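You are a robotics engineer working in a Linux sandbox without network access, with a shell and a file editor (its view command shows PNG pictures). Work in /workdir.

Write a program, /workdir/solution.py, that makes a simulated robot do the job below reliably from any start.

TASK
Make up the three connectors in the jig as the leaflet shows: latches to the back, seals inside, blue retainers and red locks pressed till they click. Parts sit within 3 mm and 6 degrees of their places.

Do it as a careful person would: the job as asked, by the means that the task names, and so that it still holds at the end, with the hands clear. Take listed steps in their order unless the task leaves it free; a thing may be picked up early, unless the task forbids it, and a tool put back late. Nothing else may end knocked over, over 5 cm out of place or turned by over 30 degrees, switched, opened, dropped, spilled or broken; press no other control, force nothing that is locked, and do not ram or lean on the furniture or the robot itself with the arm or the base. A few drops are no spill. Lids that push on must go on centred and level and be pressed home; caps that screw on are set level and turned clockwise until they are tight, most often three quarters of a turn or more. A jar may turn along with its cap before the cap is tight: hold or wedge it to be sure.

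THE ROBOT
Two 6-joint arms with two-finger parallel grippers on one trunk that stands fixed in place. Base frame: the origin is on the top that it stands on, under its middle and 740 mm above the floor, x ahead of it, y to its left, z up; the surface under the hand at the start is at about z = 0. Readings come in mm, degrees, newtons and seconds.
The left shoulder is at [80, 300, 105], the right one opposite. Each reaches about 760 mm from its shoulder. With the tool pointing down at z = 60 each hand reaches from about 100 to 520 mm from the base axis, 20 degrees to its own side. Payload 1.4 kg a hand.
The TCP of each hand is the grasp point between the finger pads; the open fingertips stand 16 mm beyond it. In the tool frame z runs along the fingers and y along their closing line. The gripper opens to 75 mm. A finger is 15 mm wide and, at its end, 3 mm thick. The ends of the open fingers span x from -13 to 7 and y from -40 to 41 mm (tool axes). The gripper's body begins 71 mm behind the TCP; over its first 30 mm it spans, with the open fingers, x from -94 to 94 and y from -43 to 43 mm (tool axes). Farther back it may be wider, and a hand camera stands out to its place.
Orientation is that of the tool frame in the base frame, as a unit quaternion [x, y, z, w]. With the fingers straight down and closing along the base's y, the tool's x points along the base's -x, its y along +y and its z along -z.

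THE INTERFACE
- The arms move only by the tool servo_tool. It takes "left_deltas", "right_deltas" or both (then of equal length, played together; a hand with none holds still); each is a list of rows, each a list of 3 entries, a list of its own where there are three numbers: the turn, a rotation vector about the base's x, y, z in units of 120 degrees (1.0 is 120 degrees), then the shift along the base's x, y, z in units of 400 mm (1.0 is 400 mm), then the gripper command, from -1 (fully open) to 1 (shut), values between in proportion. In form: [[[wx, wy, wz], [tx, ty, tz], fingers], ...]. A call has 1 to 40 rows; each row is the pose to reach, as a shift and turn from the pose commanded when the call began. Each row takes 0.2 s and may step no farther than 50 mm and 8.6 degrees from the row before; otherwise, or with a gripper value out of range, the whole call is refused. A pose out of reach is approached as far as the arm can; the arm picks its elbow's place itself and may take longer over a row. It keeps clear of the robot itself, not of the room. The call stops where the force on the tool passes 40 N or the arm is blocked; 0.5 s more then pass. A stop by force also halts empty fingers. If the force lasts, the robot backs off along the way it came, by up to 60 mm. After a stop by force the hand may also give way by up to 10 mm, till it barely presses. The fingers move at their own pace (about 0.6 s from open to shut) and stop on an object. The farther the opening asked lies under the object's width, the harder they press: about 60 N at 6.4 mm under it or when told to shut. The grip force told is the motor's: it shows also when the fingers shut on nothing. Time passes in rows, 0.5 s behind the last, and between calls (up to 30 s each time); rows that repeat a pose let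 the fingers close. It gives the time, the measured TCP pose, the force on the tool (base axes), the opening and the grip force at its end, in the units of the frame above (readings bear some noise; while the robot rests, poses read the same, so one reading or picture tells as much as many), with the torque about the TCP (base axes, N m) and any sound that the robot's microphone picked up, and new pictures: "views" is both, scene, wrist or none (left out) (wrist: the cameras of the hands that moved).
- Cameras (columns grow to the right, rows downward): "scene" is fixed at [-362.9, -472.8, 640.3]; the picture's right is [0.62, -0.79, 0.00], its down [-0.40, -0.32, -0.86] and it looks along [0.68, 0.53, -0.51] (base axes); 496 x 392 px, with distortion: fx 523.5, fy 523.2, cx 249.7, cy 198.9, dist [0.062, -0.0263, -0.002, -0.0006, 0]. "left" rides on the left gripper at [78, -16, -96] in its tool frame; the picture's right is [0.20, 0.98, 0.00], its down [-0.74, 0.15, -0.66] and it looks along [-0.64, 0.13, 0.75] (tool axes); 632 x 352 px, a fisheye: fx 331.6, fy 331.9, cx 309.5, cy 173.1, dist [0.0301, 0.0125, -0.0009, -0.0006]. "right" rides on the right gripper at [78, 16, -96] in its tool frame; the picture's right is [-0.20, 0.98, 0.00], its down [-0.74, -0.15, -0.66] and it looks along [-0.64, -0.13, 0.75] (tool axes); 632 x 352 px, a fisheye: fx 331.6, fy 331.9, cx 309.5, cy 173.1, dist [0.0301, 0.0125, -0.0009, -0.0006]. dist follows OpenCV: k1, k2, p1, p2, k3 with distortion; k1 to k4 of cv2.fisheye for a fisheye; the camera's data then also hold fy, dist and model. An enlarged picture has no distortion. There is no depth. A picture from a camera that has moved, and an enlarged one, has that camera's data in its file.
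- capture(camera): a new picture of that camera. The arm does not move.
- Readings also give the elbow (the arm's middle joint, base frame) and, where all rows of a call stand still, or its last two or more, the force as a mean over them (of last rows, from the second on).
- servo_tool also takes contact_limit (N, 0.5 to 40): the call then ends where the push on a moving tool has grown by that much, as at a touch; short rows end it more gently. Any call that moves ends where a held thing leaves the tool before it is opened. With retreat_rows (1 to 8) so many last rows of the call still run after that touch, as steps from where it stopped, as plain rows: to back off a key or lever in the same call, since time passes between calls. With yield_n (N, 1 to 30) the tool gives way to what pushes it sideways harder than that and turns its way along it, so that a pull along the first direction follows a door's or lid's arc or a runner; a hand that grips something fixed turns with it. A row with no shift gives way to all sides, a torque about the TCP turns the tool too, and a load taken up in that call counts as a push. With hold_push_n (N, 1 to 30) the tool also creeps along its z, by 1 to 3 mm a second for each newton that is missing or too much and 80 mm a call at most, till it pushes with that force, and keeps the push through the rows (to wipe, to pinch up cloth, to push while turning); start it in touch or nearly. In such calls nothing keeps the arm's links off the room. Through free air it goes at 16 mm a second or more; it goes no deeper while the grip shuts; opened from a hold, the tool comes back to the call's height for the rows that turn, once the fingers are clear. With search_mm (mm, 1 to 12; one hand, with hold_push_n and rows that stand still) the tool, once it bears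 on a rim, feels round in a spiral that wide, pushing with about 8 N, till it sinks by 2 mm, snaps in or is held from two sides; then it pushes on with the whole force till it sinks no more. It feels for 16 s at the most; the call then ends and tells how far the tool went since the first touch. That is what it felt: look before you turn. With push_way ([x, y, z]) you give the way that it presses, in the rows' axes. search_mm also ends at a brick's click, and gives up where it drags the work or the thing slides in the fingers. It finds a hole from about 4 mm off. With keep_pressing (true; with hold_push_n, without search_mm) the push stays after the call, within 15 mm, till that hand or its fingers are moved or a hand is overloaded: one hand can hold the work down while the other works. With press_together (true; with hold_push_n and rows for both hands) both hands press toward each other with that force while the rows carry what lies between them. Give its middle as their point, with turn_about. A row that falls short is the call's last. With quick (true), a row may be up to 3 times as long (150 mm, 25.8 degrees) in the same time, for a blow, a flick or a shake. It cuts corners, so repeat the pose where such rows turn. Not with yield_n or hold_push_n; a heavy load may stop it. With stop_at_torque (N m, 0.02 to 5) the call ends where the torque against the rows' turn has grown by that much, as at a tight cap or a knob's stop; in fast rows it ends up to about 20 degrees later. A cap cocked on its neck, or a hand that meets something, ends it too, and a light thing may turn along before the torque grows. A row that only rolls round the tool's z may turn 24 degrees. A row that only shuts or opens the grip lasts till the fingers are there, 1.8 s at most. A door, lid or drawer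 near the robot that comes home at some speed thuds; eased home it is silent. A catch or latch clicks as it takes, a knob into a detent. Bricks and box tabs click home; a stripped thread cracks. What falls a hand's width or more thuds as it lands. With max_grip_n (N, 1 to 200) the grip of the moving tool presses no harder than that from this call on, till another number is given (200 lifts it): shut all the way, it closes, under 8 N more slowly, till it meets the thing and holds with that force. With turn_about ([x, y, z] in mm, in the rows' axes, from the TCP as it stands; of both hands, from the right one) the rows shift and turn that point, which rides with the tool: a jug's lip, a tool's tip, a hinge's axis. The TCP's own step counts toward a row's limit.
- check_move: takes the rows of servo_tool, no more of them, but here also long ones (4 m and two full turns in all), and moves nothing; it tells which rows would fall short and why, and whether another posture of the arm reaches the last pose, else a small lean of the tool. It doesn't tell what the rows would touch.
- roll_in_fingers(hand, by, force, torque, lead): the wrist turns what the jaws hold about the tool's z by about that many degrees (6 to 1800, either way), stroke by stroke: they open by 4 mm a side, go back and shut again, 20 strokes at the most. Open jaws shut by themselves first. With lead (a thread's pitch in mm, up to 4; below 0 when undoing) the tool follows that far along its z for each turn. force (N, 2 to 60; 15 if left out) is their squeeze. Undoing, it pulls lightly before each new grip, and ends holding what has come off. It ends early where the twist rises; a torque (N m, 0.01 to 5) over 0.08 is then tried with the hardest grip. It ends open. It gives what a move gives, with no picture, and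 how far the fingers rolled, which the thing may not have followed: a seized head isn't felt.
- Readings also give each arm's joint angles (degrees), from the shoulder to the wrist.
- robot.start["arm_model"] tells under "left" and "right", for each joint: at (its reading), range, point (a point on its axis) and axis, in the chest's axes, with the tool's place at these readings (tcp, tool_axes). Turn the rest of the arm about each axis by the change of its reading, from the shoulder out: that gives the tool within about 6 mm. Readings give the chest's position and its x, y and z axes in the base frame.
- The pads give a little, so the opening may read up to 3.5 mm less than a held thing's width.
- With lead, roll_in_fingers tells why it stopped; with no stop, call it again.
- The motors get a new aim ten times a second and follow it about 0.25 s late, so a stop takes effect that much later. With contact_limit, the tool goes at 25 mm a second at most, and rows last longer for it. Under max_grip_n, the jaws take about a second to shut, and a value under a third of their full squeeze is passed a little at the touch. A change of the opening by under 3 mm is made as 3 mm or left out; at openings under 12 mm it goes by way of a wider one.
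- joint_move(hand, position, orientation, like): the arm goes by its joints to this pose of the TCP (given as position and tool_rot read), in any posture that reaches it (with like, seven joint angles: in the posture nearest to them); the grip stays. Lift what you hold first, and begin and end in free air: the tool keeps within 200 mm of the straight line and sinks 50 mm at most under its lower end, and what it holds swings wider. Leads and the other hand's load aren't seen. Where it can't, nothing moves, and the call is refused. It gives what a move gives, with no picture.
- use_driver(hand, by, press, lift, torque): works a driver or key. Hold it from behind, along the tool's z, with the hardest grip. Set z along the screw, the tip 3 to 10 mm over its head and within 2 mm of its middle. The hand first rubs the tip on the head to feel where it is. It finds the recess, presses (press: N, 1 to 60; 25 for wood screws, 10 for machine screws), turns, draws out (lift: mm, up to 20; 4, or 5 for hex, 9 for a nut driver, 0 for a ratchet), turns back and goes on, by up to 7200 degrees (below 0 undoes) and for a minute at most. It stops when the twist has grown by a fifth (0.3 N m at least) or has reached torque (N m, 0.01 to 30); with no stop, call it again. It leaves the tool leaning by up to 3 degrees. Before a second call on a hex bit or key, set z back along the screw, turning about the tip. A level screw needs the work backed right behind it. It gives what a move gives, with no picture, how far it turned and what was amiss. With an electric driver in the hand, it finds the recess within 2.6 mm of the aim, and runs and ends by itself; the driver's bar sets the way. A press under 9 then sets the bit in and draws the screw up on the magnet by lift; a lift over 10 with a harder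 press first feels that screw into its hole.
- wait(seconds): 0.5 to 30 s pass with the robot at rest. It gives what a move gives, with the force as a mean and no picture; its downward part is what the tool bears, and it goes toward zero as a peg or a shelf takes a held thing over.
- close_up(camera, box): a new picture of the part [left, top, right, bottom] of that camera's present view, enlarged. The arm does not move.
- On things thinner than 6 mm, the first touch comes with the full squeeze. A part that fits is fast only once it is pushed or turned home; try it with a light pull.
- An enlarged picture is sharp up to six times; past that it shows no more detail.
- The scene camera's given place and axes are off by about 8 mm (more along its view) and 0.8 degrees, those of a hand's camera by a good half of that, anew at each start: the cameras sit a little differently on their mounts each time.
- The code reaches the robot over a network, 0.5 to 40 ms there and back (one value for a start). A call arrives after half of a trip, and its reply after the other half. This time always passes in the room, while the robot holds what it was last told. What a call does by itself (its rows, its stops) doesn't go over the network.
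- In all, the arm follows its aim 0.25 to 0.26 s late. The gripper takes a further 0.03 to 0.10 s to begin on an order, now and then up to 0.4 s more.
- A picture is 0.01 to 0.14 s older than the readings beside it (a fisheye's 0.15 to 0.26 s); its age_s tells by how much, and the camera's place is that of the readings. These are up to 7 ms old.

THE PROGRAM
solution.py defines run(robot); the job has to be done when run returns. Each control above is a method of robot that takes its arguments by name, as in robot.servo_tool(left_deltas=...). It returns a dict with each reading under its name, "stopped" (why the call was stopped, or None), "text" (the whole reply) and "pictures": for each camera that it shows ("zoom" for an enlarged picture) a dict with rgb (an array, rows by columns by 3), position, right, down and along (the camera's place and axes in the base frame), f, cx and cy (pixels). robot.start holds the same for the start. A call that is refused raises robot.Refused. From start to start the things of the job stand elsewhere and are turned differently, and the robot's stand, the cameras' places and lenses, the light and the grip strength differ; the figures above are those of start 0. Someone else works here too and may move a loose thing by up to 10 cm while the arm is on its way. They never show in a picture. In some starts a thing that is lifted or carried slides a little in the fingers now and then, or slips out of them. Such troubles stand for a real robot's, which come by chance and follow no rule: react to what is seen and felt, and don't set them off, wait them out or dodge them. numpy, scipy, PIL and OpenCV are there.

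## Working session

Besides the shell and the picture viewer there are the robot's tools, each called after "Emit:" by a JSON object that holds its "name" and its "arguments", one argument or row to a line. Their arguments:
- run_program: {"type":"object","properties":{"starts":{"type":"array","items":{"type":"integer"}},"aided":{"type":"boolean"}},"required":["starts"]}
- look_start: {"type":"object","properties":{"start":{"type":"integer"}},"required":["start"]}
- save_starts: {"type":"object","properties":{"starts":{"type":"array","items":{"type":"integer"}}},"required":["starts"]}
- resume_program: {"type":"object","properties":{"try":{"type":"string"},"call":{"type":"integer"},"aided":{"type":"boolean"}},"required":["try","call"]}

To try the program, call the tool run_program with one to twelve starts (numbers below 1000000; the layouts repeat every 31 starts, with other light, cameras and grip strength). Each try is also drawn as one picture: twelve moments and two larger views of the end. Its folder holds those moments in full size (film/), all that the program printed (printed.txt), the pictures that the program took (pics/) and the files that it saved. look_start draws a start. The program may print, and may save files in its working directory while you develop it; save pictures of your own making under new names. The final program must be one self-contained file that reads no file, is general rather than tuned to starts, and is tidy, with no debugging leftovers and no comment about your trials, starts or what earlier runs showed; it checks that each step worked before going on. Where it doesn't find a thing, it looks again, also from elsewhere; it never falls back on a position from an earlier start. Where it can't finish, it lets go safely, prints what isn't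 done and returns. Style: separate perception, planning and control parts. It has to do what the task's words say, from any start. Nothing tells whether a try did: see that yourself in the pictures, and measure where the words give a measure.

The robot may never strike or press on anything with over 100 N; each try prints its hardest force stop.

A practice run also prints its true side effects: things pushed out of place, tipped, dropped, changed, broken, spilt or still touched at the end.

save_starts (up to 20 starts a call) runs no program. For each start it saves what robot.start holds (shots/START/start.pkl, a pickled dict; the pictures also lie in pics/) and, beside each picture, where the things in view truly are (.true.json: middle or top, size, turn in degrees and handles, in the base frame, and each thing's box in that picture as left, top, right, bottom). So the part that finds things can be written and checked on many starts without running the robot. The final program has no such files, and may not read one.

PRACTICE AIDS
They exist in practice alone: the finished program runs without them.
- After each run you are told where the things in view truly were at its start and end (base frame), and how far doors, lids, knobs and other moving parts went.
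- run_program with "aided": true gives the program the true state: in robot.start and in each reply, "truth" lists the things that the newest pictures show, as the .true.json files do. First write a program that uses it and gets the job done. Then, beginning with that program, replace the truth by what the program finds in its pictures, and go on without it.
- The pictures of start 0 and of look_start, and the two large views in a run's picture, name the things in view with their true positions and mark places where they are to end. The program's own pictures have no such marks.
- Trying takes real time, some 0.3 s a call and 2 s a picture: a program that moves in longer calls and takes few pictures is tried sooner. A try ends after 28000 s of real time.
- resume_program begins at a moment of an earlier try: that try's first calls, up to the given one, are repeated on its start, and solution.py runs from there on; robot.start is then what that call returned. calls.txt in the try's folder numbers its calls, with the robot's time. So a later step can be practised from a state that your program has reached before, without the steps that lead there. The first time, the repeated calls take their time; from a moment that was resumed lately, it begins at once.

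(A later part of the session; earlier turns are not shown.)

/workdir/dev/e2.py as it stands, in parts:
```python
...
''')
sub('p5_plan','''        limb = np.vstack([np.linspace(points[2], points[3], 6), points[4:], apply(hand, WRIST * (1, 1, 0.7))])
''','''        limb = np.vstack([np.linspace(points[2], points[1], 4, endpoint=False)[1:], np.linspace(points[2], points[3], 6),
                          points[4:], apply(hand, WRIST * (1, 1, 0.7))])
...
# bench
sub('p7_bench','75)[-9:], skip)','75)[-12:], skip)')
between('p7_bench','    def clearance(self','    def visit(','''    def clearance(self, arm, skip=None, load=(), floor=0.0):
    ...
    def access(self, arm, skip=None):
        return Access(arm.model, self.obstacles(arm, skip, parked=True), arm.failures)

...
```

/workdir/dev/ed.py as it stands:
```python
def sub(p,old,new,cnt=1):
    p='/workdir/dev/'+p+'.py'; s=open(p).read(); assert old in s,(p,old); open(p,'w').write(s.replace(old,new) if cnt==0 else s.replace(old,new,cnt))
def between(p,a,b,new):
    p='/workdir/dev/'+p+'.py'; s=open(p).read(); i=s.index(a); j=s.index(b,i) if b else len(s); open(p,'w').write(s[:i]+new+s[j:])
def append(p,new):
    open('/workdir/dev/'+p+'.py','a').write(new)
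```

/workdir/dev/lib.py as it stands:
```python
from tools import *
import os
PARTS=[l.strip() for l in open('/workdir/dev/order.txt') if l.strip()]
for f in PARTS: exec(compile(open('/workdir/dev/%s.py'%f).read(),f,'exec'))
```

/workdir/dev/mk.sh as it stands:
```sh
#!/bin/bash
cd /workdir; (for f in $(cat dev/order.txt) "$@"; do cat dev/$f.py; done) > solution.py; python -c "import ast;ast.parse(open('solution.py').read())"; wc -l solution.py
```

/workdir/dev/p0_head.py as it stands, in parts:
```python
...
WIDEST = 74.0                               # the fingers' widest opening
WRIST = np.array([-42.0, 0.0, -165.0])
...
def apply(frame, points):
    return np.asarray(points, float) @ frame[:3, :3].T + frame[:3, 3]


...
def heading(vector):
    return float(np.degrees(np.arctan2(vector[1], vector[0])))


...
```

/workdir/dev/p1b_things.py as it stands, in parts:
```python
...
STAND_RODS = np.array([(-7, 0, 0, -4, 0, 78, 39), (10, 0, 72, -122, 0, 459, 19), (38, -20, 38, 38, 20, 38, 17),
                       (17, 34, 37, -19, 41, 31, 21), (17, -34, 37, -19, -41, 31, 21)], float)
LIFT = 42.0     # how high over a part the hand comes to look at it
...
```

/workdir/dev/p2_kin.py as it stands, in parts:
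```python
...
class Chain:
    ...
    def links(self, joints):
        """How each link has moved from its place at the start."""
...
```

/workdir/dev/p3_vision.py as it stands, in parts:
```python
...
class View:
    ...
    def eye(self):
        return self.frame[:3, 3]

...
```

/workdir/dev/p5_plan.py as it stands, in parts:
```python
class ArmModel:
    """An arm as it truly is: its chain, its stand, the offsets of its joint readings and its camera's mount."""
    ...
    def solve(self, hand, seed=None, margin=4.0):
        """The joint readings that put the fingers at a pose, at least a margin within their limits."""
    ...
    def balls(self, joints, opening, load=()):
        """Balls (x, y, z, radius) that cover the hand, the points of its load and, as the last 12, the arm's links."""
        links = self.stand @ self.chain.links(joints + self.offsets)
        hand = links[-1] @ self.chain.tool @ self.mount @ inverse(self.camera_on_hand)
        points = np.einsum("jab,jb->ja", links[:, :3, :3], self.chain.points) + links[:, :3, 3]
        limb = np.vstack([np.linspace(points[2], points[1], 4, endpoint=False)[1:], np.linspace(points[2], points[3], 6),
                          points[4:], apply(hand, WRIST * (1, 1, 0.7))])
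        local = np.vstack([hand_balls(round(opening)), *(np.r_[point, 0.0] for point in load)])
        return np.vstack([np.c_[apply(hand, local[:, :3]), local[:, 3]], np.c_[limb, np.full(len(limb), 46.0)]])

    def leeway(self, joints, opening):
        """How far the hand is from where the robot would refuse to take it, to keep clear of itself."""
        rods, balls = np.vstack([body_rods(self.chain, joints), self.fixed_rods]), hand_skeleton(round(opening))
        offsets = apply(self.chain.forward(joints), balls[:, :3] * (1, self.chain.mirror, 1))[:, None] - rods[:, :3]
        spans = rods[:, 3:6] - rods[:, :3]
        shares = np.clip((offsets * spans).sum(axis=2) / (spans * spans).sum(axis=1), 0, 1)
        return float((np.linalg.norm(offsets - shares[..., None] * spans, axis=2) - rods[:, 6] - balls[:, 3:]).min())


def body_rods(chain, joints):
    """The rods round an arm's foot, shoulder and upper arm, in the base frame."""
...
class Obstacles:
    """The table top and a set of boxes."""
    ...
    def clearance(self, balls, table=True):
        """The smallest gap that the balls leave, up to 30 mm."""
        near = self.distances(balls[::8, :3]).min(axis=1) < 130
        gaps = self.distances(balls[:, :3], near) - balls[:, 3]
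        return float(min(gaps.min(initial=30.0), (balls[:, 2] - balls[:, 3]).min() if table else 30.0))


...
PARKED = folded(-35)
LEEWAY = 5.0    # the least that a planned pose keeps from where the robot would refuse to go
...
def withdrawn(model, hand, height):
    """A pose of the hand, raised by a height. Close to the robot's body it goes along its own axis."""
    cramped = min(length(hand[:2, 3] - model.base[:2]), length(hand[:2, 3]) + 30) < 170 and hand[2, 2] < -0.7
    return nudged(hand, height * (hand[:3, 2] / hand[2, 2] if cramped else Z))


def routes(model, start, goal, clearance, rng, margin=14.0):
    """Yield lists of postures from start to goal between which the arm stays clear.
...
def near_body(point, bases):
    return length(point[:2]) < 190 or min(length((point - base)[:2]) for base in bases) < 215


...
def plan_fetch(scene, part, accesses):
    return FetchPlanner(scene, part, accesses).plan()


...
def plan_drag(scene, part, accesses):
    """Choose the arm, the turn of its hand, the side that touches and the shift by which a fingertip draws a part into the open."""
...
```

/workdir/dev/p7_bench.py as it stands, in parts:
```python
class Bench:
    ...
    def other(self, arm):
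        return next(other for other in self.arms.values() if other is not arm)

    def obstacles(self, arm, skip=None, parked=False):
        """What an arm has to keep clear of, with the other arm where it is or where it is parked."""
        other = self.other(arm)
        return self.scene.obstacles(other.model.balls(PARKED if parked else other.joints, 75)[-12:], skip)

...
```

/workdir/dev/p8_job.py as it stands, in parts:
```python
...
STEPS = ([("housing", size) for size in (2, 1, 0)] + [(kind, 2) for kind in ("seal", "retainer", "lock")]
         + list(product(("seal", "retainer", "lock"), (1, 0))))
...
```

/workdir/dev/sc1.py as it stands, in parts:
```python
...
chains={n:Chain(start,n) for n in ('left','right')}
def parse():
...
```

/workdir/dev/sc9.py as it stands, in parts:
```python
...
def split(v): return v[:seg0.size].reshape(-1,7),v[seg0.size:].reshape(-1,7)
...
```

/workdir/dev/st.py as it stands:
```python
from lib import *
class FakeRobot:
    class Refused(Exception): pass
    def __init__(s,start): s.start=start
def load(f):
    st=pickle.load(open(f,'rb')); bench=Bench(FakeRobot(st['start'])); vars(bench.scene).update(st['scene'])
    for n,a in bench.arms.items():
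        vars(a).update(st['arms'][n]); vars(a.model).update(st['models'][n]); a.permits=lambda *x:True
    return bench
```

```bash
cd /workdir/dev; cat > e3b.py <<'EOF'
from ed import *
sub('p5_plan','''as the last 12, the arm's links."""''','''as the last 9, the forearm and wrist."""''')
sub('p5_plan','''        limb = np.vstack([np.linspace(points[2], points[1], 4, endpoint=False)[1:], np.linspace(points[2], points[3], 6),
                          points[4:], apply(hand, WRIST * (1, 1, 0.7))])
''','''        limb = np.vstack([np.linspace(points[2], points[3], 6), points[4:], apply(hand, WRIST * (1, 1, 0.7))])
''')
sub('p5_plan','''    def leeway(self, joints, opening):''','''    def bulk(self, joints):
        """A few balls that cover the whole arm, for the other one to keep clear of."""
        forearm = self.balls(joints, WIDEST)[-9:]
        return np.vstack([np.linspace(np.r_[self.chain.points[1], 46.0], forearm[0], 5)[1:4], forearm])

    def leeway(self, joints, opening):''')
sub('p7_bench','''other.model.balls(PARKED if parked else other.joints, 75)[-12:]''','''other.model.bulk(PARKED if parked else other.joints)''')
EOF
python e3b.py; sed -i 's/; a.permits=lambda \*x:True/; a.permits=lambda *x:True; a.allows=lambda *x:True/' st.py
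cat > ck2.py <<'EOF'
from sc1 import *
S,_=parse()
st=pickle.load(open('/workdir/runs/033_start36/state_820.pkl','rb'))
models={}
for n in ('left','right'):
    m=ArmModel(st['start'],n); m.chain=chains[n]; m.base=m.chain.points[0]; models[n]=m
for n in models:
    o='left' if n=='right' else 'right'
    models[n].fixed_rods=np.vstack([STAND_RODS,body_rods(chains[o],PARKED)+6*np.eye(7)[6]])
import collections
G=collections.defaultdict(list)
for s in S:
    g=models[s['arm']].leeway(s['joints'],s['opening']); s['g']=g
    G[s['grp'],s['hit'],s.get('why')].append(g)
for k in sorted(G,key=str): print(k,len(G[k]),np.percentile(G[k],[0,1,5,50,95,99,100]).round(1))
b=__import__('st').load('/workdir/runs/033_start36/state_820.pkl')
ob=Obstacles(b.scene.fixed[:3],())
for s in S:
    if s['hit'] and s['g']>LEEWAY:
        c=ob.clearance(models[s['arm']].balls(s['joints'],s['opening']),False)
        if c>1: print(s['grp'],round(s['g'],1),round(c,1),s['why'],s['joints'].round(0),s['tool'][:3,3].round(0),s['opening'])
EOF
python ck2.py | head -80
```

```text
(('left', 'foot'), False, None) 211 [ -4.4  -3.9  -2.8  10.1  46.5  67.4 102.3]
(('left', 'foot'), True, "the arm would meet the robot's body") 1918 [-9.  -5.5 -3.8 -0.2  4.1  7.4 34.3]
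(('left', 'stand'), False, None) 65 [ -3.2  -1.8   2.4  39.7  95.3 101.  106.1]
(('left', 'stand'), True, "the arm would meet the robot's body") 356 [-8.1 -5.2 -4.1  0.2 23.3 38.6 50.3]
(('right', 'foot'), False, None) 153 [-14.1 -11.4  -5.9  20.7  54.1  63.8  88.7]
(('right', 'foot'), True, "the arm would meet the robot's body") 121 [-10.   -8.8  -8.4  -4.9  -1.    1.7   2. ]
(('right', 'foot'), True, 'the arm would meet the other arm') 182 [-12.4 -12.3  -9.7  -0.7  34.1  42.   51.6]
('left', 'foot') 8.5 30.0 the arm would meet the robot's body [-60. -22. 129.  83.  81.  -3.] [126. 364. 107.] 74.9
('left', 'foot') 5.3 6.7 the arm would meet the robot's body [-17.  -3. 133.  64. 103. -13.] [173. 382.  39.] 74.9
('left', 'foot') 8.8 1.9 the arm would meet the robot's body [-33. -29. 146.  55. 115. -25.] [121. 444.  60.] 74.9
('left', 'foot') 6.3 7.6 the arm would meet the robot's body [ 88. -11. 140.  52. 126. -13.] [171. 154.  54.] 74.9
('left', 'foot') 5.6 30.0 the arm would meet the robot's body [-57. -26. 131.  82.  90.   3.] [107. 370. 105.] 74.9
('left', 'foot') 7.5 11.7 the arm would meet the robot's body [ 49.  -1. 143.  58. 120. -21.] [199. 285.  27.] 74.9
('left', 'foot') 5.3 12.6 the arm would meet the robot's body [-67. -25. 133.  84.  75. -37.] [106. 362.  96.] 74.9
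('right', 'foot') 5.6 9.5 the arm would meet the other arm [ 91.  41.  64.  67.  95. -71.] [107. 164.  65.] 74.9
('right', 'foot') 12.8 16.5 the arm would meet the other arm [ 87.  41.  59.  62. 110. -13.] [151. 171.  91.] 74.9
('right', 'foot') 35.0 30.0 the arm would meet the other arm [ 93.  35.  68.  63. 114. -17.] [121. 139.  97.] 74.9
('right', 'foot') 13.6 30.0 the arm would meet the other arm [  91.   40.   59.   82.   93. -107.] [101. 151.  94.] 74.9
('right', 'foot') 20.9 21.2 the arm would meet the other arm [ 86.  48.  45.  82. 107. -62.] [175. 154. 103.] 74.9
('right', 'foot') 8.1 11.8 the arm would meet the other arm [ 84.  57.  45.  80. 107. -69.] [198. 160.  33.] 74.9
('left', 'foot') 7.5 30.0 the arm would meet the robot's body [-50. -18. 128.  82.  75.  -9.] [149. 351. 105.] 0.0
('left', 'foot') 7.2 17.4 the arm would meet the robot's body [  9.   3. 134.  64. 115. -12.] [194. 358.  40.] 0.0
('left', 'foot') 5.6 5.4 the arm would meet the robot's body [-83. -14. 136.  61.  82. -27.] [ 82. 443.  44.] 0.0
('left', 'foot') 6.2 4.6 the arm would meet the robot's body [-13. -22. 138.  76.  79. -39.] [141. 315.  65.] 0.0
('left', 'foot') 7.6 27.6 the arm would meet the robot's body [-73. -13. 130.  80.  62. -11.] [157. 375. 103.] 0.0
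('left', 'foot') 5.3 30.0 the arm would meet the robot's body [ 19. -25. 129.  79.  91.  -2.] [159. 273. 104.] 0.0
('left', 'foot') 5.1 7.4 the arm would meet the robot's body [ 46.  -0. 136.  63. 102. -19.] [174. 250.  27.] 0.0
('left', 'foot') 6.7 4.8 the arm would meet the robot's body [-78. -16. 137.  59.  93. -24.] [ 66. 448.  45.] 0.0
('left', 'stand') 11.2 8.3 the arm would meet the robot's body [107.  -3. 135.  74. 112. -18.] [104. 191.  67.] 0.0
('left', 'stand') 46.5 6.6 the arm would meet the robot's body [111. -10. 133.  69.  83.  63.] [-46. 184.  57.] 0.0
('left', 'stand') 38.6 7.2 the arm would meet the robot's body [119. -11. 127.  66.  86.  12.] [-36. 165.  73.] 0.0
('right', 'foot') 6.2 10.4 the arm would meet the other arm [ 86.  55.  35.  65. 117.  23.] [154. 238.  89.] 0.0
('right', 'foot') 41.0 30.0 the arm would meet the other arm [ 89.  42.  56.  80.  92. -89.] [117. 154.  85.] 0.0
('right', 'foot') 46.2 30.0 the arm would meet the other arm [ 92.  37.  62.  77.  93. -83.] [ 98. 142.  94.] 0.0
('right', 'foot') 34.2 30.0 the arm would meet the other arm [ 81.  64.  28.  64. 127.   5.] [244. 227.  66.] 0.0
('right', 'foot') 7.4 17.0 the arm would meet the other arm [ 91.  42.  66.  63.  99. -55.] [113. 162.  51.] 0.0
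('right', 'foot') 24.7 30.0 the arm would meet the other arm [ 86.  49.  51.  83.  91. -98.] [136. 162.  54.] 0.0
('right', 'foot') 20.1 14.1 the arm would meet the other arm [ 94.  34.  71.  57. 105. -12.] [ 82. 156.  86.] 0.0
('right', 'foot') 37.0 30.0 the arm would meet the other arm [ 89.  39.  61.  74.  88. -74.] [105. 154.  90.] 0.0
('right', 'foot') 22.8 26.7 the arm would meet the other arm [ 92.  35.  69.  59. 106. -14.] [ 98. 153.  88.] 0.0
('right', 'foot') 23.8 8.3 the arm would meet the other arm [86. 49. 50. 80. 89. 14.] [ 74. 131.  61.] 0.0
('right', 'foot') 8.0 7.3 the arm would meet the other arm [ 86.  48.  53.  68.  95. -20.] [124. 170.  56.] 0.0
('right', 'foot') 14.8 30.0 the arm would meet the other arm [ 94.  35.  70.  59.  97. -62.] [ 88. 172.  87.] 0.0
('right', 'foot') 11.3 6.6 the arm would meet the other arm [ 92.  37.  77.  43. 116. -42.] [147. 183.  65.] 0.0
('left', 'foot') 10.8 29.5 the arm would meet the robot's body [  2. -14. 132.  83. 112. -13.] [142. 370. 106.] 37.1
('left', 'foot') 9.4 14.0 the arm would meet the robot's body [-43. -19. 141.  58. 137. -13.] [ 69. 484.  96.] 37.1
('left', 'foot') 5.3 5.9 the arm would meet the robot's body [ 36. -15. 136.  60.  95. -20.] [197. 236.  47.] 37.1
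('left', 'foot') 5.3 30.0 the arm would meet the robot's body [ 98. -27. 152.  47. 127. -96.] [170. 118.  72.] 37.1
('left', 'foot') 5.3 30.0 the arm would meet the robot's body [ 46. -10. 129.  80.  82.  -7.] [116. 219.  87.] 37.1
('left', 'foot') 5.5 9.6 the arm would meet the robot's body [-32.  -0. 135.  60.  93. -18.] [165. 391.  19.] 37.1
('left', 'foot') 6.8 30.0 the arm would meet the robot's body [ 50. -16. 129.  83.  67. -12.] [ 77. 192. 109.] 37.1
('left', 'foot') 8.8 30.0 the arm would meet the robot's body [-21.  -3. 130.  84. 117.  -5.] [115. 406. 103.] 37.1
('left', 'foot') 6.0 30.0 the arm would meet the robot's body [-60. -18. 131.  80.  74.  -3.] [141. 356.  97.] 37.1
('left', 'stand') 27.9 7.3 the arm would meet the robot's body [116. -12. 134.  56.  82.  17.] [-49. 163.  48.] 37.1
('left', 'stand') 38.3 8.3 the arm would meet the robot's body [115. -15. 128.  65.  78. -82.] [-21. 113.  73.] 37.1
('right', 'foot') 13.5 30.0 the arm would meet the other arm [ 90.  46.  58.  82.  88. -86.] [ 99. 136.  49.] 37.1
('right', 'foot') 5.5 12.5 the arm would meet the other arm [82. 25. 95. 14. 92. 49.] [106. 225.  83.] 37.1
('right', 'foot') 23.1 30.0 the arm would meet the other arm [ 88.  45.  57.  79.  90. -59.] [112. 132.  59.] 37.1
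('right', 'foot') 6.7 23.5 the arm would meet the other arm [ 86.  46.  58.  72.  89. -76.] [129. 164.  45.] 37.1
('right', 'foot') 38.1 30.0 the arm would meet the other arm [ 87.  47.  49.  83.  87. -14.] [ 82. 124.  80.] 37.1
('right', 'foot') 16.7 30.0 the arm would meet the other arm [ 89.  45.  54.  83.  84. -83.] [ 91. 144.  70.] 37.1
('right', 'foot') 22.4 14.3 the arm would meet the other arm [ 87.  44.  56.  72.  94. -73.] [141. 174.  73.] 37.1
('right', 'foot') 32.0 30.0 the arm would meet the other arm [ 86.  48.  58.  72. 133. -24.] [217. 125.  88.] 37.1
('left', 'foot') 6.1 9.2 the arm would meet the robot's body [-46. -21. 135.  60. 124.  -8.] [ 94. 475.  92.] 54.9
('left', 'foot') 6.2 7.2 the arm would meet the robot's body [ 36. -13. 142.  56. 100. -26.] [193. 261.  26.] 54.9
('left', 'foot') 7.9 12.7 the arm would meet the robot's body [-32. -15. 144.  48. 126. -19.] [127. 470.  48.] 54.9
('left', 'foot') 5.9 28.5 the arm would meet the robot's body [-45. -18. 133.  79. 117. -10.] [ 67. 422. 104.] 54.9
('left', 'foot') 7.7 23.6 the arm would meet the robot's body [-51.  -4. 132.  81.  62.  -6.] [171. 318.  91.] 54.9
('left', 'foot') 5.8 20.4 the arm would meet the robot's body [-10.   1. 132.  61.  91.  -8.] [199. 332.  23.] 54.9
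('left', 'foot') 5.6 12.9 the arm would meet the robot's body [-72.  -2. 132.  63.  71. -14.] [145. 424.  39.] 54.9
('left', 'foot') 5.0 27.3 the arm would meet the robot's body [ 94. -37. 156.  42. 105. -87.] [131. 119.  37.] 54.9
('left', 'foot') 6.0 3.1 the arm would meet the robot's body [-23.  -3. 134.  71.  74. -34.] [165. 322.  44.] 54.9
('left', 'stand') 23.0 3.3 the arm would meet the robot's body [120. -11. 124.  65.  90. -75.] [-10.  95.  80.] 54.9
('right', 'foot') 37.2 30.0 the arm would meet the other arm [ 88.  44.  51.  80.  94. -18.] [101. 129.  89.] 54.9
('right', 'foot') 36.7 30.0 the arm would meet the other arm [ 89.  43.  54.  81.  96. -33.] [111. 120.  92.] 54.9
('right', 'foot') 27.4 25.6 the arm would meet the other arm [ 88.  44.  60.  71.  92. -13.] [ 86. 131.  53.] 54.9
('right', 'foot') 13.7 18.6 the arm would meet the other arm [ 87.  48.  60.  74. 129.  65.] [158. 138.  36.] 54.9
('right', 'foot') 10.3 20.1 the arm would meet the other arm [ 89.  30.  78.  37. 119.  31.] [126. 205. 101.] 54.9
('right', 'foot') 9.4 19.7 the arm would meet the other arm [ 94.  41.  64.  66. 104. -75.] [109. 174.  75.] 54.9
('right', 'foot') 11.5 23.6 the arm would meet the other arm [ 88.  35.  69.  51. 117.  56.] [118. 197.  90.] 54.9
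```

```bash
cd /workdir/dev; cat >> ck2.py <<'EOF'
print('----')
print({tuple(np.round(s['other'])) for s in S if s['arm']=='right'})
L=[]
for s in S:
    if s['arm']=='right' and s.get('why','').endswith('other arm') and s['g']>LEEWAY:
        o=Obstacles(b.scene.fixed[:3],models['left'].bulk(np.array(s['other'])))
        bl=models['right'].balls(s['joints'],s['opening'])
        hb=models['left'].balls(np.array(s['other']),75)
        d=np.linalg.norm(bl[:,None,:3]-hb[None,:,:3],axis=2)-bl[:,None,3]-hb[None,:,3]
        i,j=np.unravel_index(d.argmin(),d.shape)
        L.append(1)
        if len(L)<25: print(round(s['g']),round(o.clearance(bl,False)),d.min().round(),i-len(bl),j-len(hb),s['joints'].round(),s['tool'][:3,3].round(),s['short'],len(s['path']))
EOF
python ck2.py | sed -n '/----/,$p'
```

```text
----
{(np.float64(-35.0), np.float64(-18.0), np.float64(113.0), np.float64(83.0), np.float64(91.0), np.float64(-1.0)), (np.float64(-35.0), np.float64(-18.0), np.float64(113.0), np.float64(84.0), np.float64(91.0), np.float64(-1.0)), (np.float64(-35.0), np.float64(-18.0), np.float64(113.0), np.float64(84.0), np.float64(91.0), np.float64(-0.0)), (np.float64(-35.0), np.float64(-19.0), np.float64(113.0), np.float64(84.0), np.float64(91.0), np.float64(-0.0))}
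6 -2 45.0 -4 -9 [ 91.  41.  64.  67.  95. -71.] [107. 164.  65.] 54.0 19
13 -11 43.0 -3 -9 [ 87.  41.  59.  62. 110. -13.] [151. 171.  91.] 48.0 17
35 6 39.0 -3 -9 [ 93.  35.  68.  63. 114. -17.] [121. 139.  97.] 62.0 17
14 9 41.0 -4 -9 [  91.   40.   59.   82.   93. -107.] [101. 151.  94.] 15.0 14
21 -11 39.0 -4 -9 [ 86.  48.  45.  82. 107. -62.] [175. 154. 103.] 6.0 10
8 -17 45.0 -3 -11 [ 84.  57.  45.  80. 107. -69.] [198. 160.  33.] 17.0 10
19 -3 68.0 -4 -9 [ 89.  48.  64.  70. 130.  40.] [155. 123.  26.] 41.0 12
6 -36 9.0 -3 -11 [ 86.  55.  35.  65. 117.  23.] [154. 238.  89.] 13.0 18
41 -2 41.0 -4 -9 [ 89.  42.  56.  80.  92. -89.] [117. 154.  85.] 17.0 14
46 12 43.0 -3 -9 [ 92.  37.  62.  77.  93. -83.] [ 98. 142.  94.] 33.0 15
34 7 -1.0 -3 -11 [ 81.  64.  28.  64. 127.   5.] [244. 227.  66.] 8.0 9
7 -2 51.0 -4 -9 [ 91.  42.  66.  63.  99. -55.] [113. 162.  51.] 58.0 19
25 -8 47.0 -4 -9 [ 86.  49.  51.  83.  91. -98.] [136. 162.  54.] 8.0 13
27 -10 43.0 -4 -9 [91. 43. 62. 73. 93. -0.] [ 63. 117.  50.] 33.0 13
20 7 35.0 -3 -9 [ 94.  34.  71.  57. 105. -12.] [ 82. 156.  86.] 66.0 20
12 -12 44.0 -3 -9 [ 92.  38.  62.  78. 101.  12.] [ 65. 100.  88.] 30.0 11
37 3 43.0 -3 -9 [ 89.  39.  61.  74.  88. -74.] [105. 154.  90.] 43.0 17
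23 5 35.0 -3 -9 [ 92.  35.  69.  59. 106. -14.] [ 98. 153.  88.] 62.0 19
24 -11 44.0 -4 -9 [86. 49. 50. 80. 89. 14.] [ 74. 131.  61.] 10.0 12
8 -18 36.0 -3 -11 [ 86.  48.  53.  68.  95. -20.] [124. 170.  56.] 35.0 17
15 6 38.0 -3 -9 [ 94.  35.  70.  59.  97. -62.] [ 88. 172.  87.] 61.0 21
11 -5 67.0 -3 -9 [ 92.  37.  77.  43. 116. -42.] [147. 183.  65.] 86.0 22
13 3 41.0 -4 -9 [ 90.  46.  58.  82.  88. -86.] [ 99. 136.  49.] 19.0 13
6 13 70.0 -68 -11 [82. 25. 95. 14. 92. 49.] [106. 225.  83.] 48.0 24
```

```bash
cd /workdir/dev; ls ../runs | tail -40 | tr '\n' ' '; ls ../runs/033_start36/*.pkl; cat t25.py | head -40; cat t8.py | head -30
```

```text
021_start2 021_start3 021_start6 021_start7 021_start9 022_start0 023_start0 024_start10 024_start12 024_start15 024_start17 024_start3 024_start6 025_start1 025_start2 025_start3 025_start4 025_start5 025_start9 026_start5 027_start5 028_start11 028_start14 028_start16 028_start18 028_start5 028_start8 029_start18 030_start18 031_start18 032_start18 033_start13 033_start18 033_start19 033_start36 033_start39 033_start42 034_start36 035_start4 036_start4 ../runs/033_start36/state_146.pkl
../runs/033_start36/state_184.pkl
../runs/033_start36/state_207.pkl
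../runs/033_start36/state_229.pkl
../runs/033_start36/state_286.pkl
../runs/033_start36/state_327.pkl
../runs/033_start36/state_421.pkl
../runs/033_start36/state_486.pkl
../runs/033_start36/state_519.pkl
../runs/033_start36/state_593.pkl
../runs/033_start36/state_712.pkl
../runs/033_start36/state_820.pkl
from st import *
from t8 import truth
import re
for d in sorted(glob.glob('/workdir/runs/02[145]_start*')):
    fs=sorted(glob.glob(d+'/state_*.pkl'),key=lambda f:int(f.split('_')[-1][:-4]))
    if not fs: continue
    s=int(d.split('start')[1]); b=load(fs[-1]); st=pickle.load(open(fs[-1],'rb'))['start']
    m=re.search(r'truth \(\[([-\d., ]+)\]',[l for l in open(d+'/log.txt') if 'truth' in l and '31.0]' in l][0]); y=float(m.group(1).split(',')[1])+85
    row='%s jig err %s'%(d[-12:],(b.scene.jig[:2,3]-(275,y)).round(1))
    for n,a in b.arms.items():
        if not a.calibrated: continue
        q=np.array(st[n+'_joint angles'])[Chain.JOINTS]
        row+=' | %s %s off %s'%(n,(a.model.hand(q)[:3,3]-a.chain.forward(q)[:3,3]).round(1),a.model.offsets[3:].round(1))
    print(row)
from st import *
def truth(s):
    T={}
    for f in glob.glob('/workdir/shots/%d/pics/*.true.json'%s):
        d=json.load(open(f)); d=d if isinstance(d,list) else d.get('things',d)
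        for t in d: T[t['name']]=t
    return T
if __name__=='__main__':
  for s in (2,6,7):
    b=load(sorted(glob.glob('/workdir/runs/019_start%d/state_*.pkl'%s))[0]); a=b.arms['left']; views=[]
    for f in sorted(glob.glob('/workdir/runs/019_start%d/pics/*_left.png'%s))[1:8]:
        v=View(loadpic(f),gains=a.gains); j=a.chain.solve(v.frame@inverse(a.model.given_mount),folded(0))
        v.frame=a.model.camera(j); v.blockers=[(fingers_shape(75),a.model.hand(j),0.8)]; views.append(v)
    print(s,[w.round().tolist() for w in find_walls(views,b.scene.jig,b.scene.bases)],len(b.scene.spots))
  # tumble coverage
  b=load(sorted(glob.glob('/workdir/runs/019_start0/state_*.pkl'))[3]); a=b.arms['left']; rng=np.random.default_rng(1)
  b.scene.fixed=Scene(b.scene.bases).fixed
  for kind in SHAPES:
    part=(kind,1); b.scene.seated.discard(part); keep=b.scene.parts[part]
    for ax,an in ((X,0),(X,90),(X,-90),(X,180),(Y,90)):
        out=[];t=time.time()
        for i in range(4):
            sp=free_spots(b.scene,b.access(a,part)); sp=[x for x in sp if length(x-a.model.base)<400]
            b.scene.parts[part]=resting(shape_of(part),turn(Z,rng.uniform(0,360))@turn(ax,an),sp[rng.integers(len(sp))])
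            p=plan_fetch(b.scene,part,{'left':b.access(a,part)},Counter())
            out.append(None if p is None else 'direct' if p[3] is None else '%s/%.0f'%(upward(p[3]).astype(int),np.degrees(np.arccos(p[3][2,:3]@upward(p[3])-1e-9))))
        print(kind,ax,an,out,'%.0fs'%(time.time()-t))
    b.scene.parts[part]=keep
```

```bash
cd /workdir/dev; cat > ck3.py <<'EOF'
from st import *
import time,sys
def show(p):
    return '%s yaw%.0f z%s'%(p[:3,3].round(),heading(p[:3,0]),p[:3,2].round(2))
for d in sys.argv[1:]:
    fs=sorted(glob.glob('/workdir/runs/%s/state_*.pkl'%d),key=lambda f:int(f.split('_')[-1][:-4]))
    b=load(fs[3]); print('==',d)
    for part in STEPS[3:]:
        if part not in b.scene.parts: print('  ',part,'unknown'); continue
        f=b.scene.parts[part]
        if not near_body(f[:3,3],b.scene.bases): continue
        acc={n:b.access(a,part) for n,a in b.arms.items() if a.calibrated}
        t=time.process_time(); p=plan_fetch(b.scene,part,acc); t1=time.process_time()-t
        s='   %s %s %.1fs '%(part,f[:3,3].round(),t1)
        if p: 
            h=f@p[1].frame; a=b.arms[p[0]]; j=a.model.solve(h)
            s+='%s %s open %.0f leeway %.0f -> %s'%(p[0],show(h),p[1].opening,a.model.leeway(j,p[1].opening),'direct' if p[2] is None else p[2][:3,3].round())
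            t=time.process_time(); a.opening=p[1].opening; r=next(routes(a.model,PARKED,a.model.solve(withdrawn(a.model,h,LIFT),margin=1),b.clearance(a,floor=32),b.rng),None); s+=' route %s %.1fs'%(r and len(r),time.process_time()-t)
        else:
            t=time.process_time(); p=plan_drag(b.scene,part,acc); s+='DRAG %.1fs %s'%(time.process_time()-t,p and (p[0],p[1][:,2].round(2),p[2],p[3].round()))
            if not p:
                acc={n:b.access(a,part) for n,a in b.arms.items()}
                s+=' both: %s %s'%(plan_fetch(b.scene,part,acc) is not None,plan_drag(b.scene,part,acc) is not None)
        print(s,flush=True)
EOF
(python ck3.py 033_start36 028_start11 028_start14 028_start16 033_start18 033_start39 > ../tmp/a.txt 2>&1 &) ; python ck3.py 025_start2 024_start6 025_start9 024_start12 033_start42 033_start19 > ../tmp/b.txt 2>&1; sleep 20; cat ../tmp/a.txt ../tmp/b.txt
```

```text
== 033_start36
   ('seal', 2) [138. 311.   0.] 1.3s left [161. 308.  18.] yaw-111 z[-0.2  -0.51 -0.84] open 74 leeway 15 -> [264. 374.   0.] route 3 0.0s
   ('seal', 0) [237. 306.  -1.] 0.1s left [237. 306.  20.] yaw-118 z[-0.  0. -1.] open 33 leeway 76 -> direct route 3 0.1s
   ('retainer', 0) unknown
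   ('lock', 0) [127. 239.   5.] 0.9s DRAG 1.7s ('left', array([-0.28,  0.38, -0.88]), 0, array([ 45., -45.,   0.]))
== 028_start11
   ('retainer', 2) [126. -50.   3.] 1.1s left [125. -50.  25.] yaw171 z[-0.18  0.02 -0.98] open 59 leeway 63 -> [201.   7.   0.] route 3 0.1s
   ('seal', 1) [218. 201.  -1.] 0.4s left [211. 200.  18.] yaw-177 z[ 0.17  0.02 -0.99] open 43 leeway 51 -> [172.  97.   0.] route 3 0.1s
   ('retainer', 1) [121. 208.   1.] 1.3s left [122. 200.  23.] yaw143 z[-0.44  0.33 -0.84] open 62 leeway 19 -> [172.  97.   0.] route 3 0.1s
   ('retainer', 0) unknown
   ('lock', 1) [ 85. 130.   5.] 0.1s left [109. 122.  17.] yaw161 z[-0.45  0.15 -0.88] open 30 leeway 53 -> direct route 3 0.1s
== 028_start14
   ('seal', 2) [244. 410.   0.] 0.1s left [244. 410.  22.] yaw123 z[-0.01  0.   -1.  ] open 53 leeway 93 -> direct route 3 0.1s
   ('retainer', 2) [188.  15.   0.] 0.1s left [188.  15.  23.] yaw80 z[-0.01 -0.01 -1.  ] open 59 leeway 94 -> direct route 3 0.1s
   ('seal', 1) [222. 322.  -1.] 0.1s left [223. 322.  20.] yaw-105 z[-0.02  0.01 -1.  ] open 43 leeway 57 -> direct route 3 0.1s
   ('seal', 0) [166. 168.  -1.] 0.1s left [166. 167.  21.] yaw77 z[-0.01  0.01 -1.  ] open 33 leeway 46 -> direct route 3 0.1s
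   ('retainer', 0) [121. 212.   1.] 0.6s left [122. 212.  24.] yaw-172 z[-0.35 -0.05 -0.94] open 35 leeway 15 -> [172. 107.   0.] route 3 0.1s
   ('lock', 1) unknown
== 028_start16
   ('seal', 1) unknown
   ('retainer', 1) [ 77. 111.   3.] 0.8s left [ 78. 111.  25.] yaw176 z[-0.02 -0.01 -1.  ] open 35 leeway 41 -> [164. 103.   0.] route 3 0.1s
   ('retainer', 0) [120. 214.   1.] 1.7s left [118. 205.  24.] yaw178 z[-0.18 -0.01 -0.98] open 55 leeway 14 -> [166. 493.   0.] route 3 0.1s
   ('lock', 1) [159. 392.   4.] 1.3s left [173. 390.  18.] yaw-99 z[-0.02  0.   -1.  ] open 41 leeway 37 -> [153. 488.   4.] route 3 0.1s
   ('lock', 0) [189. 195.   4.] 1.1s left [186. 215.  18.] yaw99 z[-0.    0.02 -1.  ] open 27 leeway 14 -> [175. 482.   4.] route 3 0.1s
== 033_start18
   ('seal', 2) [142. 237.  -1.] 0.4s left [141. 236.  18.] yaw-148 z[-0.15 -0.09 -0.98] open 23 leeway 8 -> [232.  26.   0.] route 3 0.1s
   ('seal', 0) [ 94. 451.   1.] 0.6s left [ 95. 450.  20.] yaw-161 z[-0.01  0.02 -1.  ] open 29 leeway 13 -> [234. 446.   0.] route 3 0.0s
   ('lock', 1) [ 74. 124.   5.] 0.8s left [ 56. 116.  19.] yaw-157 z[ 0.01 -0.01 -1.  ] open 30 leeway 23 -> [215.  31.   4.] route 3 0.1s
== 033_start39
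   ('retainer', 2) [124. 185.   1.] 0.6s left [125. 184.  24.] yaw133 z[-0.24  0.24 -0.94] open 59 leeway 20 -> [263. 375.   0.] route 3 0.1s
   ('seal', 1) [172. 436.   0.] 0.1s left [173. 436.  22.] yaw165 z[-0.01  0.   -1.  ] open 43 leeway 56 -> direct route 3 0.0s
   ('seal', 0) [156. 124.  -0.] 0.1s left [157. 124.  22.] yaw168 z[-0. -0. -1.] open 33 leeway 76 -> direct route 3 0.1s
   ('retainer', 1) [159.   3.   3.] 0.1s left [159.   3.  26.] yaw101 z[-0.   -0.01 -1.  ] open 49 leeway 63 -> direct route 3 0.1s
   ('retainer', 0) unknown
   ('lock', 1) [254. 287.   4.] 0.1s left [237. 306.  16.] yaw-49 z[ 0.31 -0.35 -0.88] open 30 leeway 29 -> direct route 3 0.1s
== 025_start2
   ('seal', 2) [159. 458.  -0.] 0.1s left [159. 459.  22.] yaw-112 z[-0.01 -0.   -1.  ] open 53 leeway 41 -> direct route 3 0.0s
   ('retainer', 2) [130.  21.   2.] 0.1s left [130.  20.  25.] yaw93 z[-0.01 -0.   -1.  ] open 59 leeway 40 -> direct route 3 0.1s
   ('lock', 2) [ 27. 183.   6.] 0.1s left [  2. 181.  18.] yaw3 z[ 0.47  0.02 -0.88] open 32 leeway 29 -> direct route 4 0.5s
   ('retainer', 1) [ 190. -159.    3.] 1.2s left [ 192. -160.   26.] yaw137 z[ 0.12 -0.13 -0.98] open 49 leeway 59 -> [185. -47.   0.] route 3 0.1s
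   ('retainer', 0) unknown
== 024_start6
   ('retainer', 2) [105. -95.   0.] 0.1s left [105. -95.  23.] yaw57 z[-0.02  0.   -1.  ] open 59 leeway 22 -> direct route 3 0.1s
   ('seal', 0) [189. 434.   1.] 0.1s left [189. 433.  23.] yaw139 z[-0.01  0.01 -1.  ] open 33 leeway 78 -> direct route 3 0.0s
   ('retainer', 1) [-28. 110.   4.] 0.4s left [-28. 111.  26.] yaw-41 z[ 0.24 -0.22 -0.94] open 49 leeway 27 -> [276. 380.   0.] route 4 0.6s
   ('lock', 1) [74.  8.  4.] 0.9s DRAG 7.6s ('left', array([ 0.,  0., -1.]), 0, array([ 45., -45.,   0.]))
   ('lock', 0) [142. 181.   4.] 1.1s left [151. 170.  19.] yaw41 z[ 0.  0. -1.] open 41 leeway 34 -> [271. 367.   4.] route 3 0.1s
== 025_start9
   ('seal', 2) [169. 253.  -1.] 0.6s left [169. 251.  18.] yaw84 z[ 0.03  0.35 -0.94] open 29 leeway 20 -> [188. 120.   0.] route 3 0.1s
   ('seal', 0) [219. 214.  -2.] 0.2s left [219. 215.  20.] yaw-87 z[-0.    0.01 -1.  ] open 33 leeway 36 -> direct route 3 0.1s
== 024_start12
   ('retainer', 1) [128. 395.   2.] 1.5s left [124. 414.  25.] yaw-164 z[-0.34 -0.09 -0.94] open 74 leeway 16 -> [181. 487.   0.] route 3 0.1s
   ('lock', 0) [190. 383.   4.] 2.2s left [183. 371.  18.] yaw150 z[-0. -0. -1.] open 41 leeway 30 -> [166. 517.   4.] route 3 0.1s
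== 033_start42
   ('retainer', 2) [126. -52.   2.] 0.9s left [125. -51.  24.] yaw172 z[-0.18  0.01 -0.98] open 59 leeway 62 -> [202.   6.   0.] route 3 0.1s
   ('seal', 1) [220. 203.  -1.] 0.4s left [213. 202.  18.] yaw-176 z[ 0.17  0.01 -0.99] open 43 leeway 49 -> [173.  96.   0.] route 3 0.1s
   ('retainer', 1) [123. 206.   1.] 1.3s left [120. 193.  23.] yaw143 z[-0.44  0.32 -0.84] open 74 leeway 24 -> [173.  96.   0.] route 3 0.1s
   ('lock', 1) [ 86. 129.   5.] 0.1s left [110. 121.  18.] yaw161 z[-0.45  0.15 -0.88] open 30 leeway 55 -> direct route 3 0.1s
== 033_start19
   ('retainer', 2) [156. 179.   1.] 0.1s left [156. 179.  24.] yaw-165 z[-0.01  0.01 -1.  ] open 59 leeway 17 -> direct route 3 0.1s
   ('retainer', 1) [139.   3.   1.] 0.1s left [139.   3.  24.] yaw73 z[-0.01 -0.01 -1.  ] open 49 leeway 33 -> direct route 3 0.1s
   ('lock', 0) [ 79. 114.   5.] 0.1s left [100. 128.  17.] yaw-146 z[-0.38 -0.26 -0.89] open 21 leeway 14 -> direct route 3 0.1s
```

```bash
cd /workdir; cp dev/p*.py dev/bak/ ; dev/mk.sh d_log
```

```text
2241 solution.py
```

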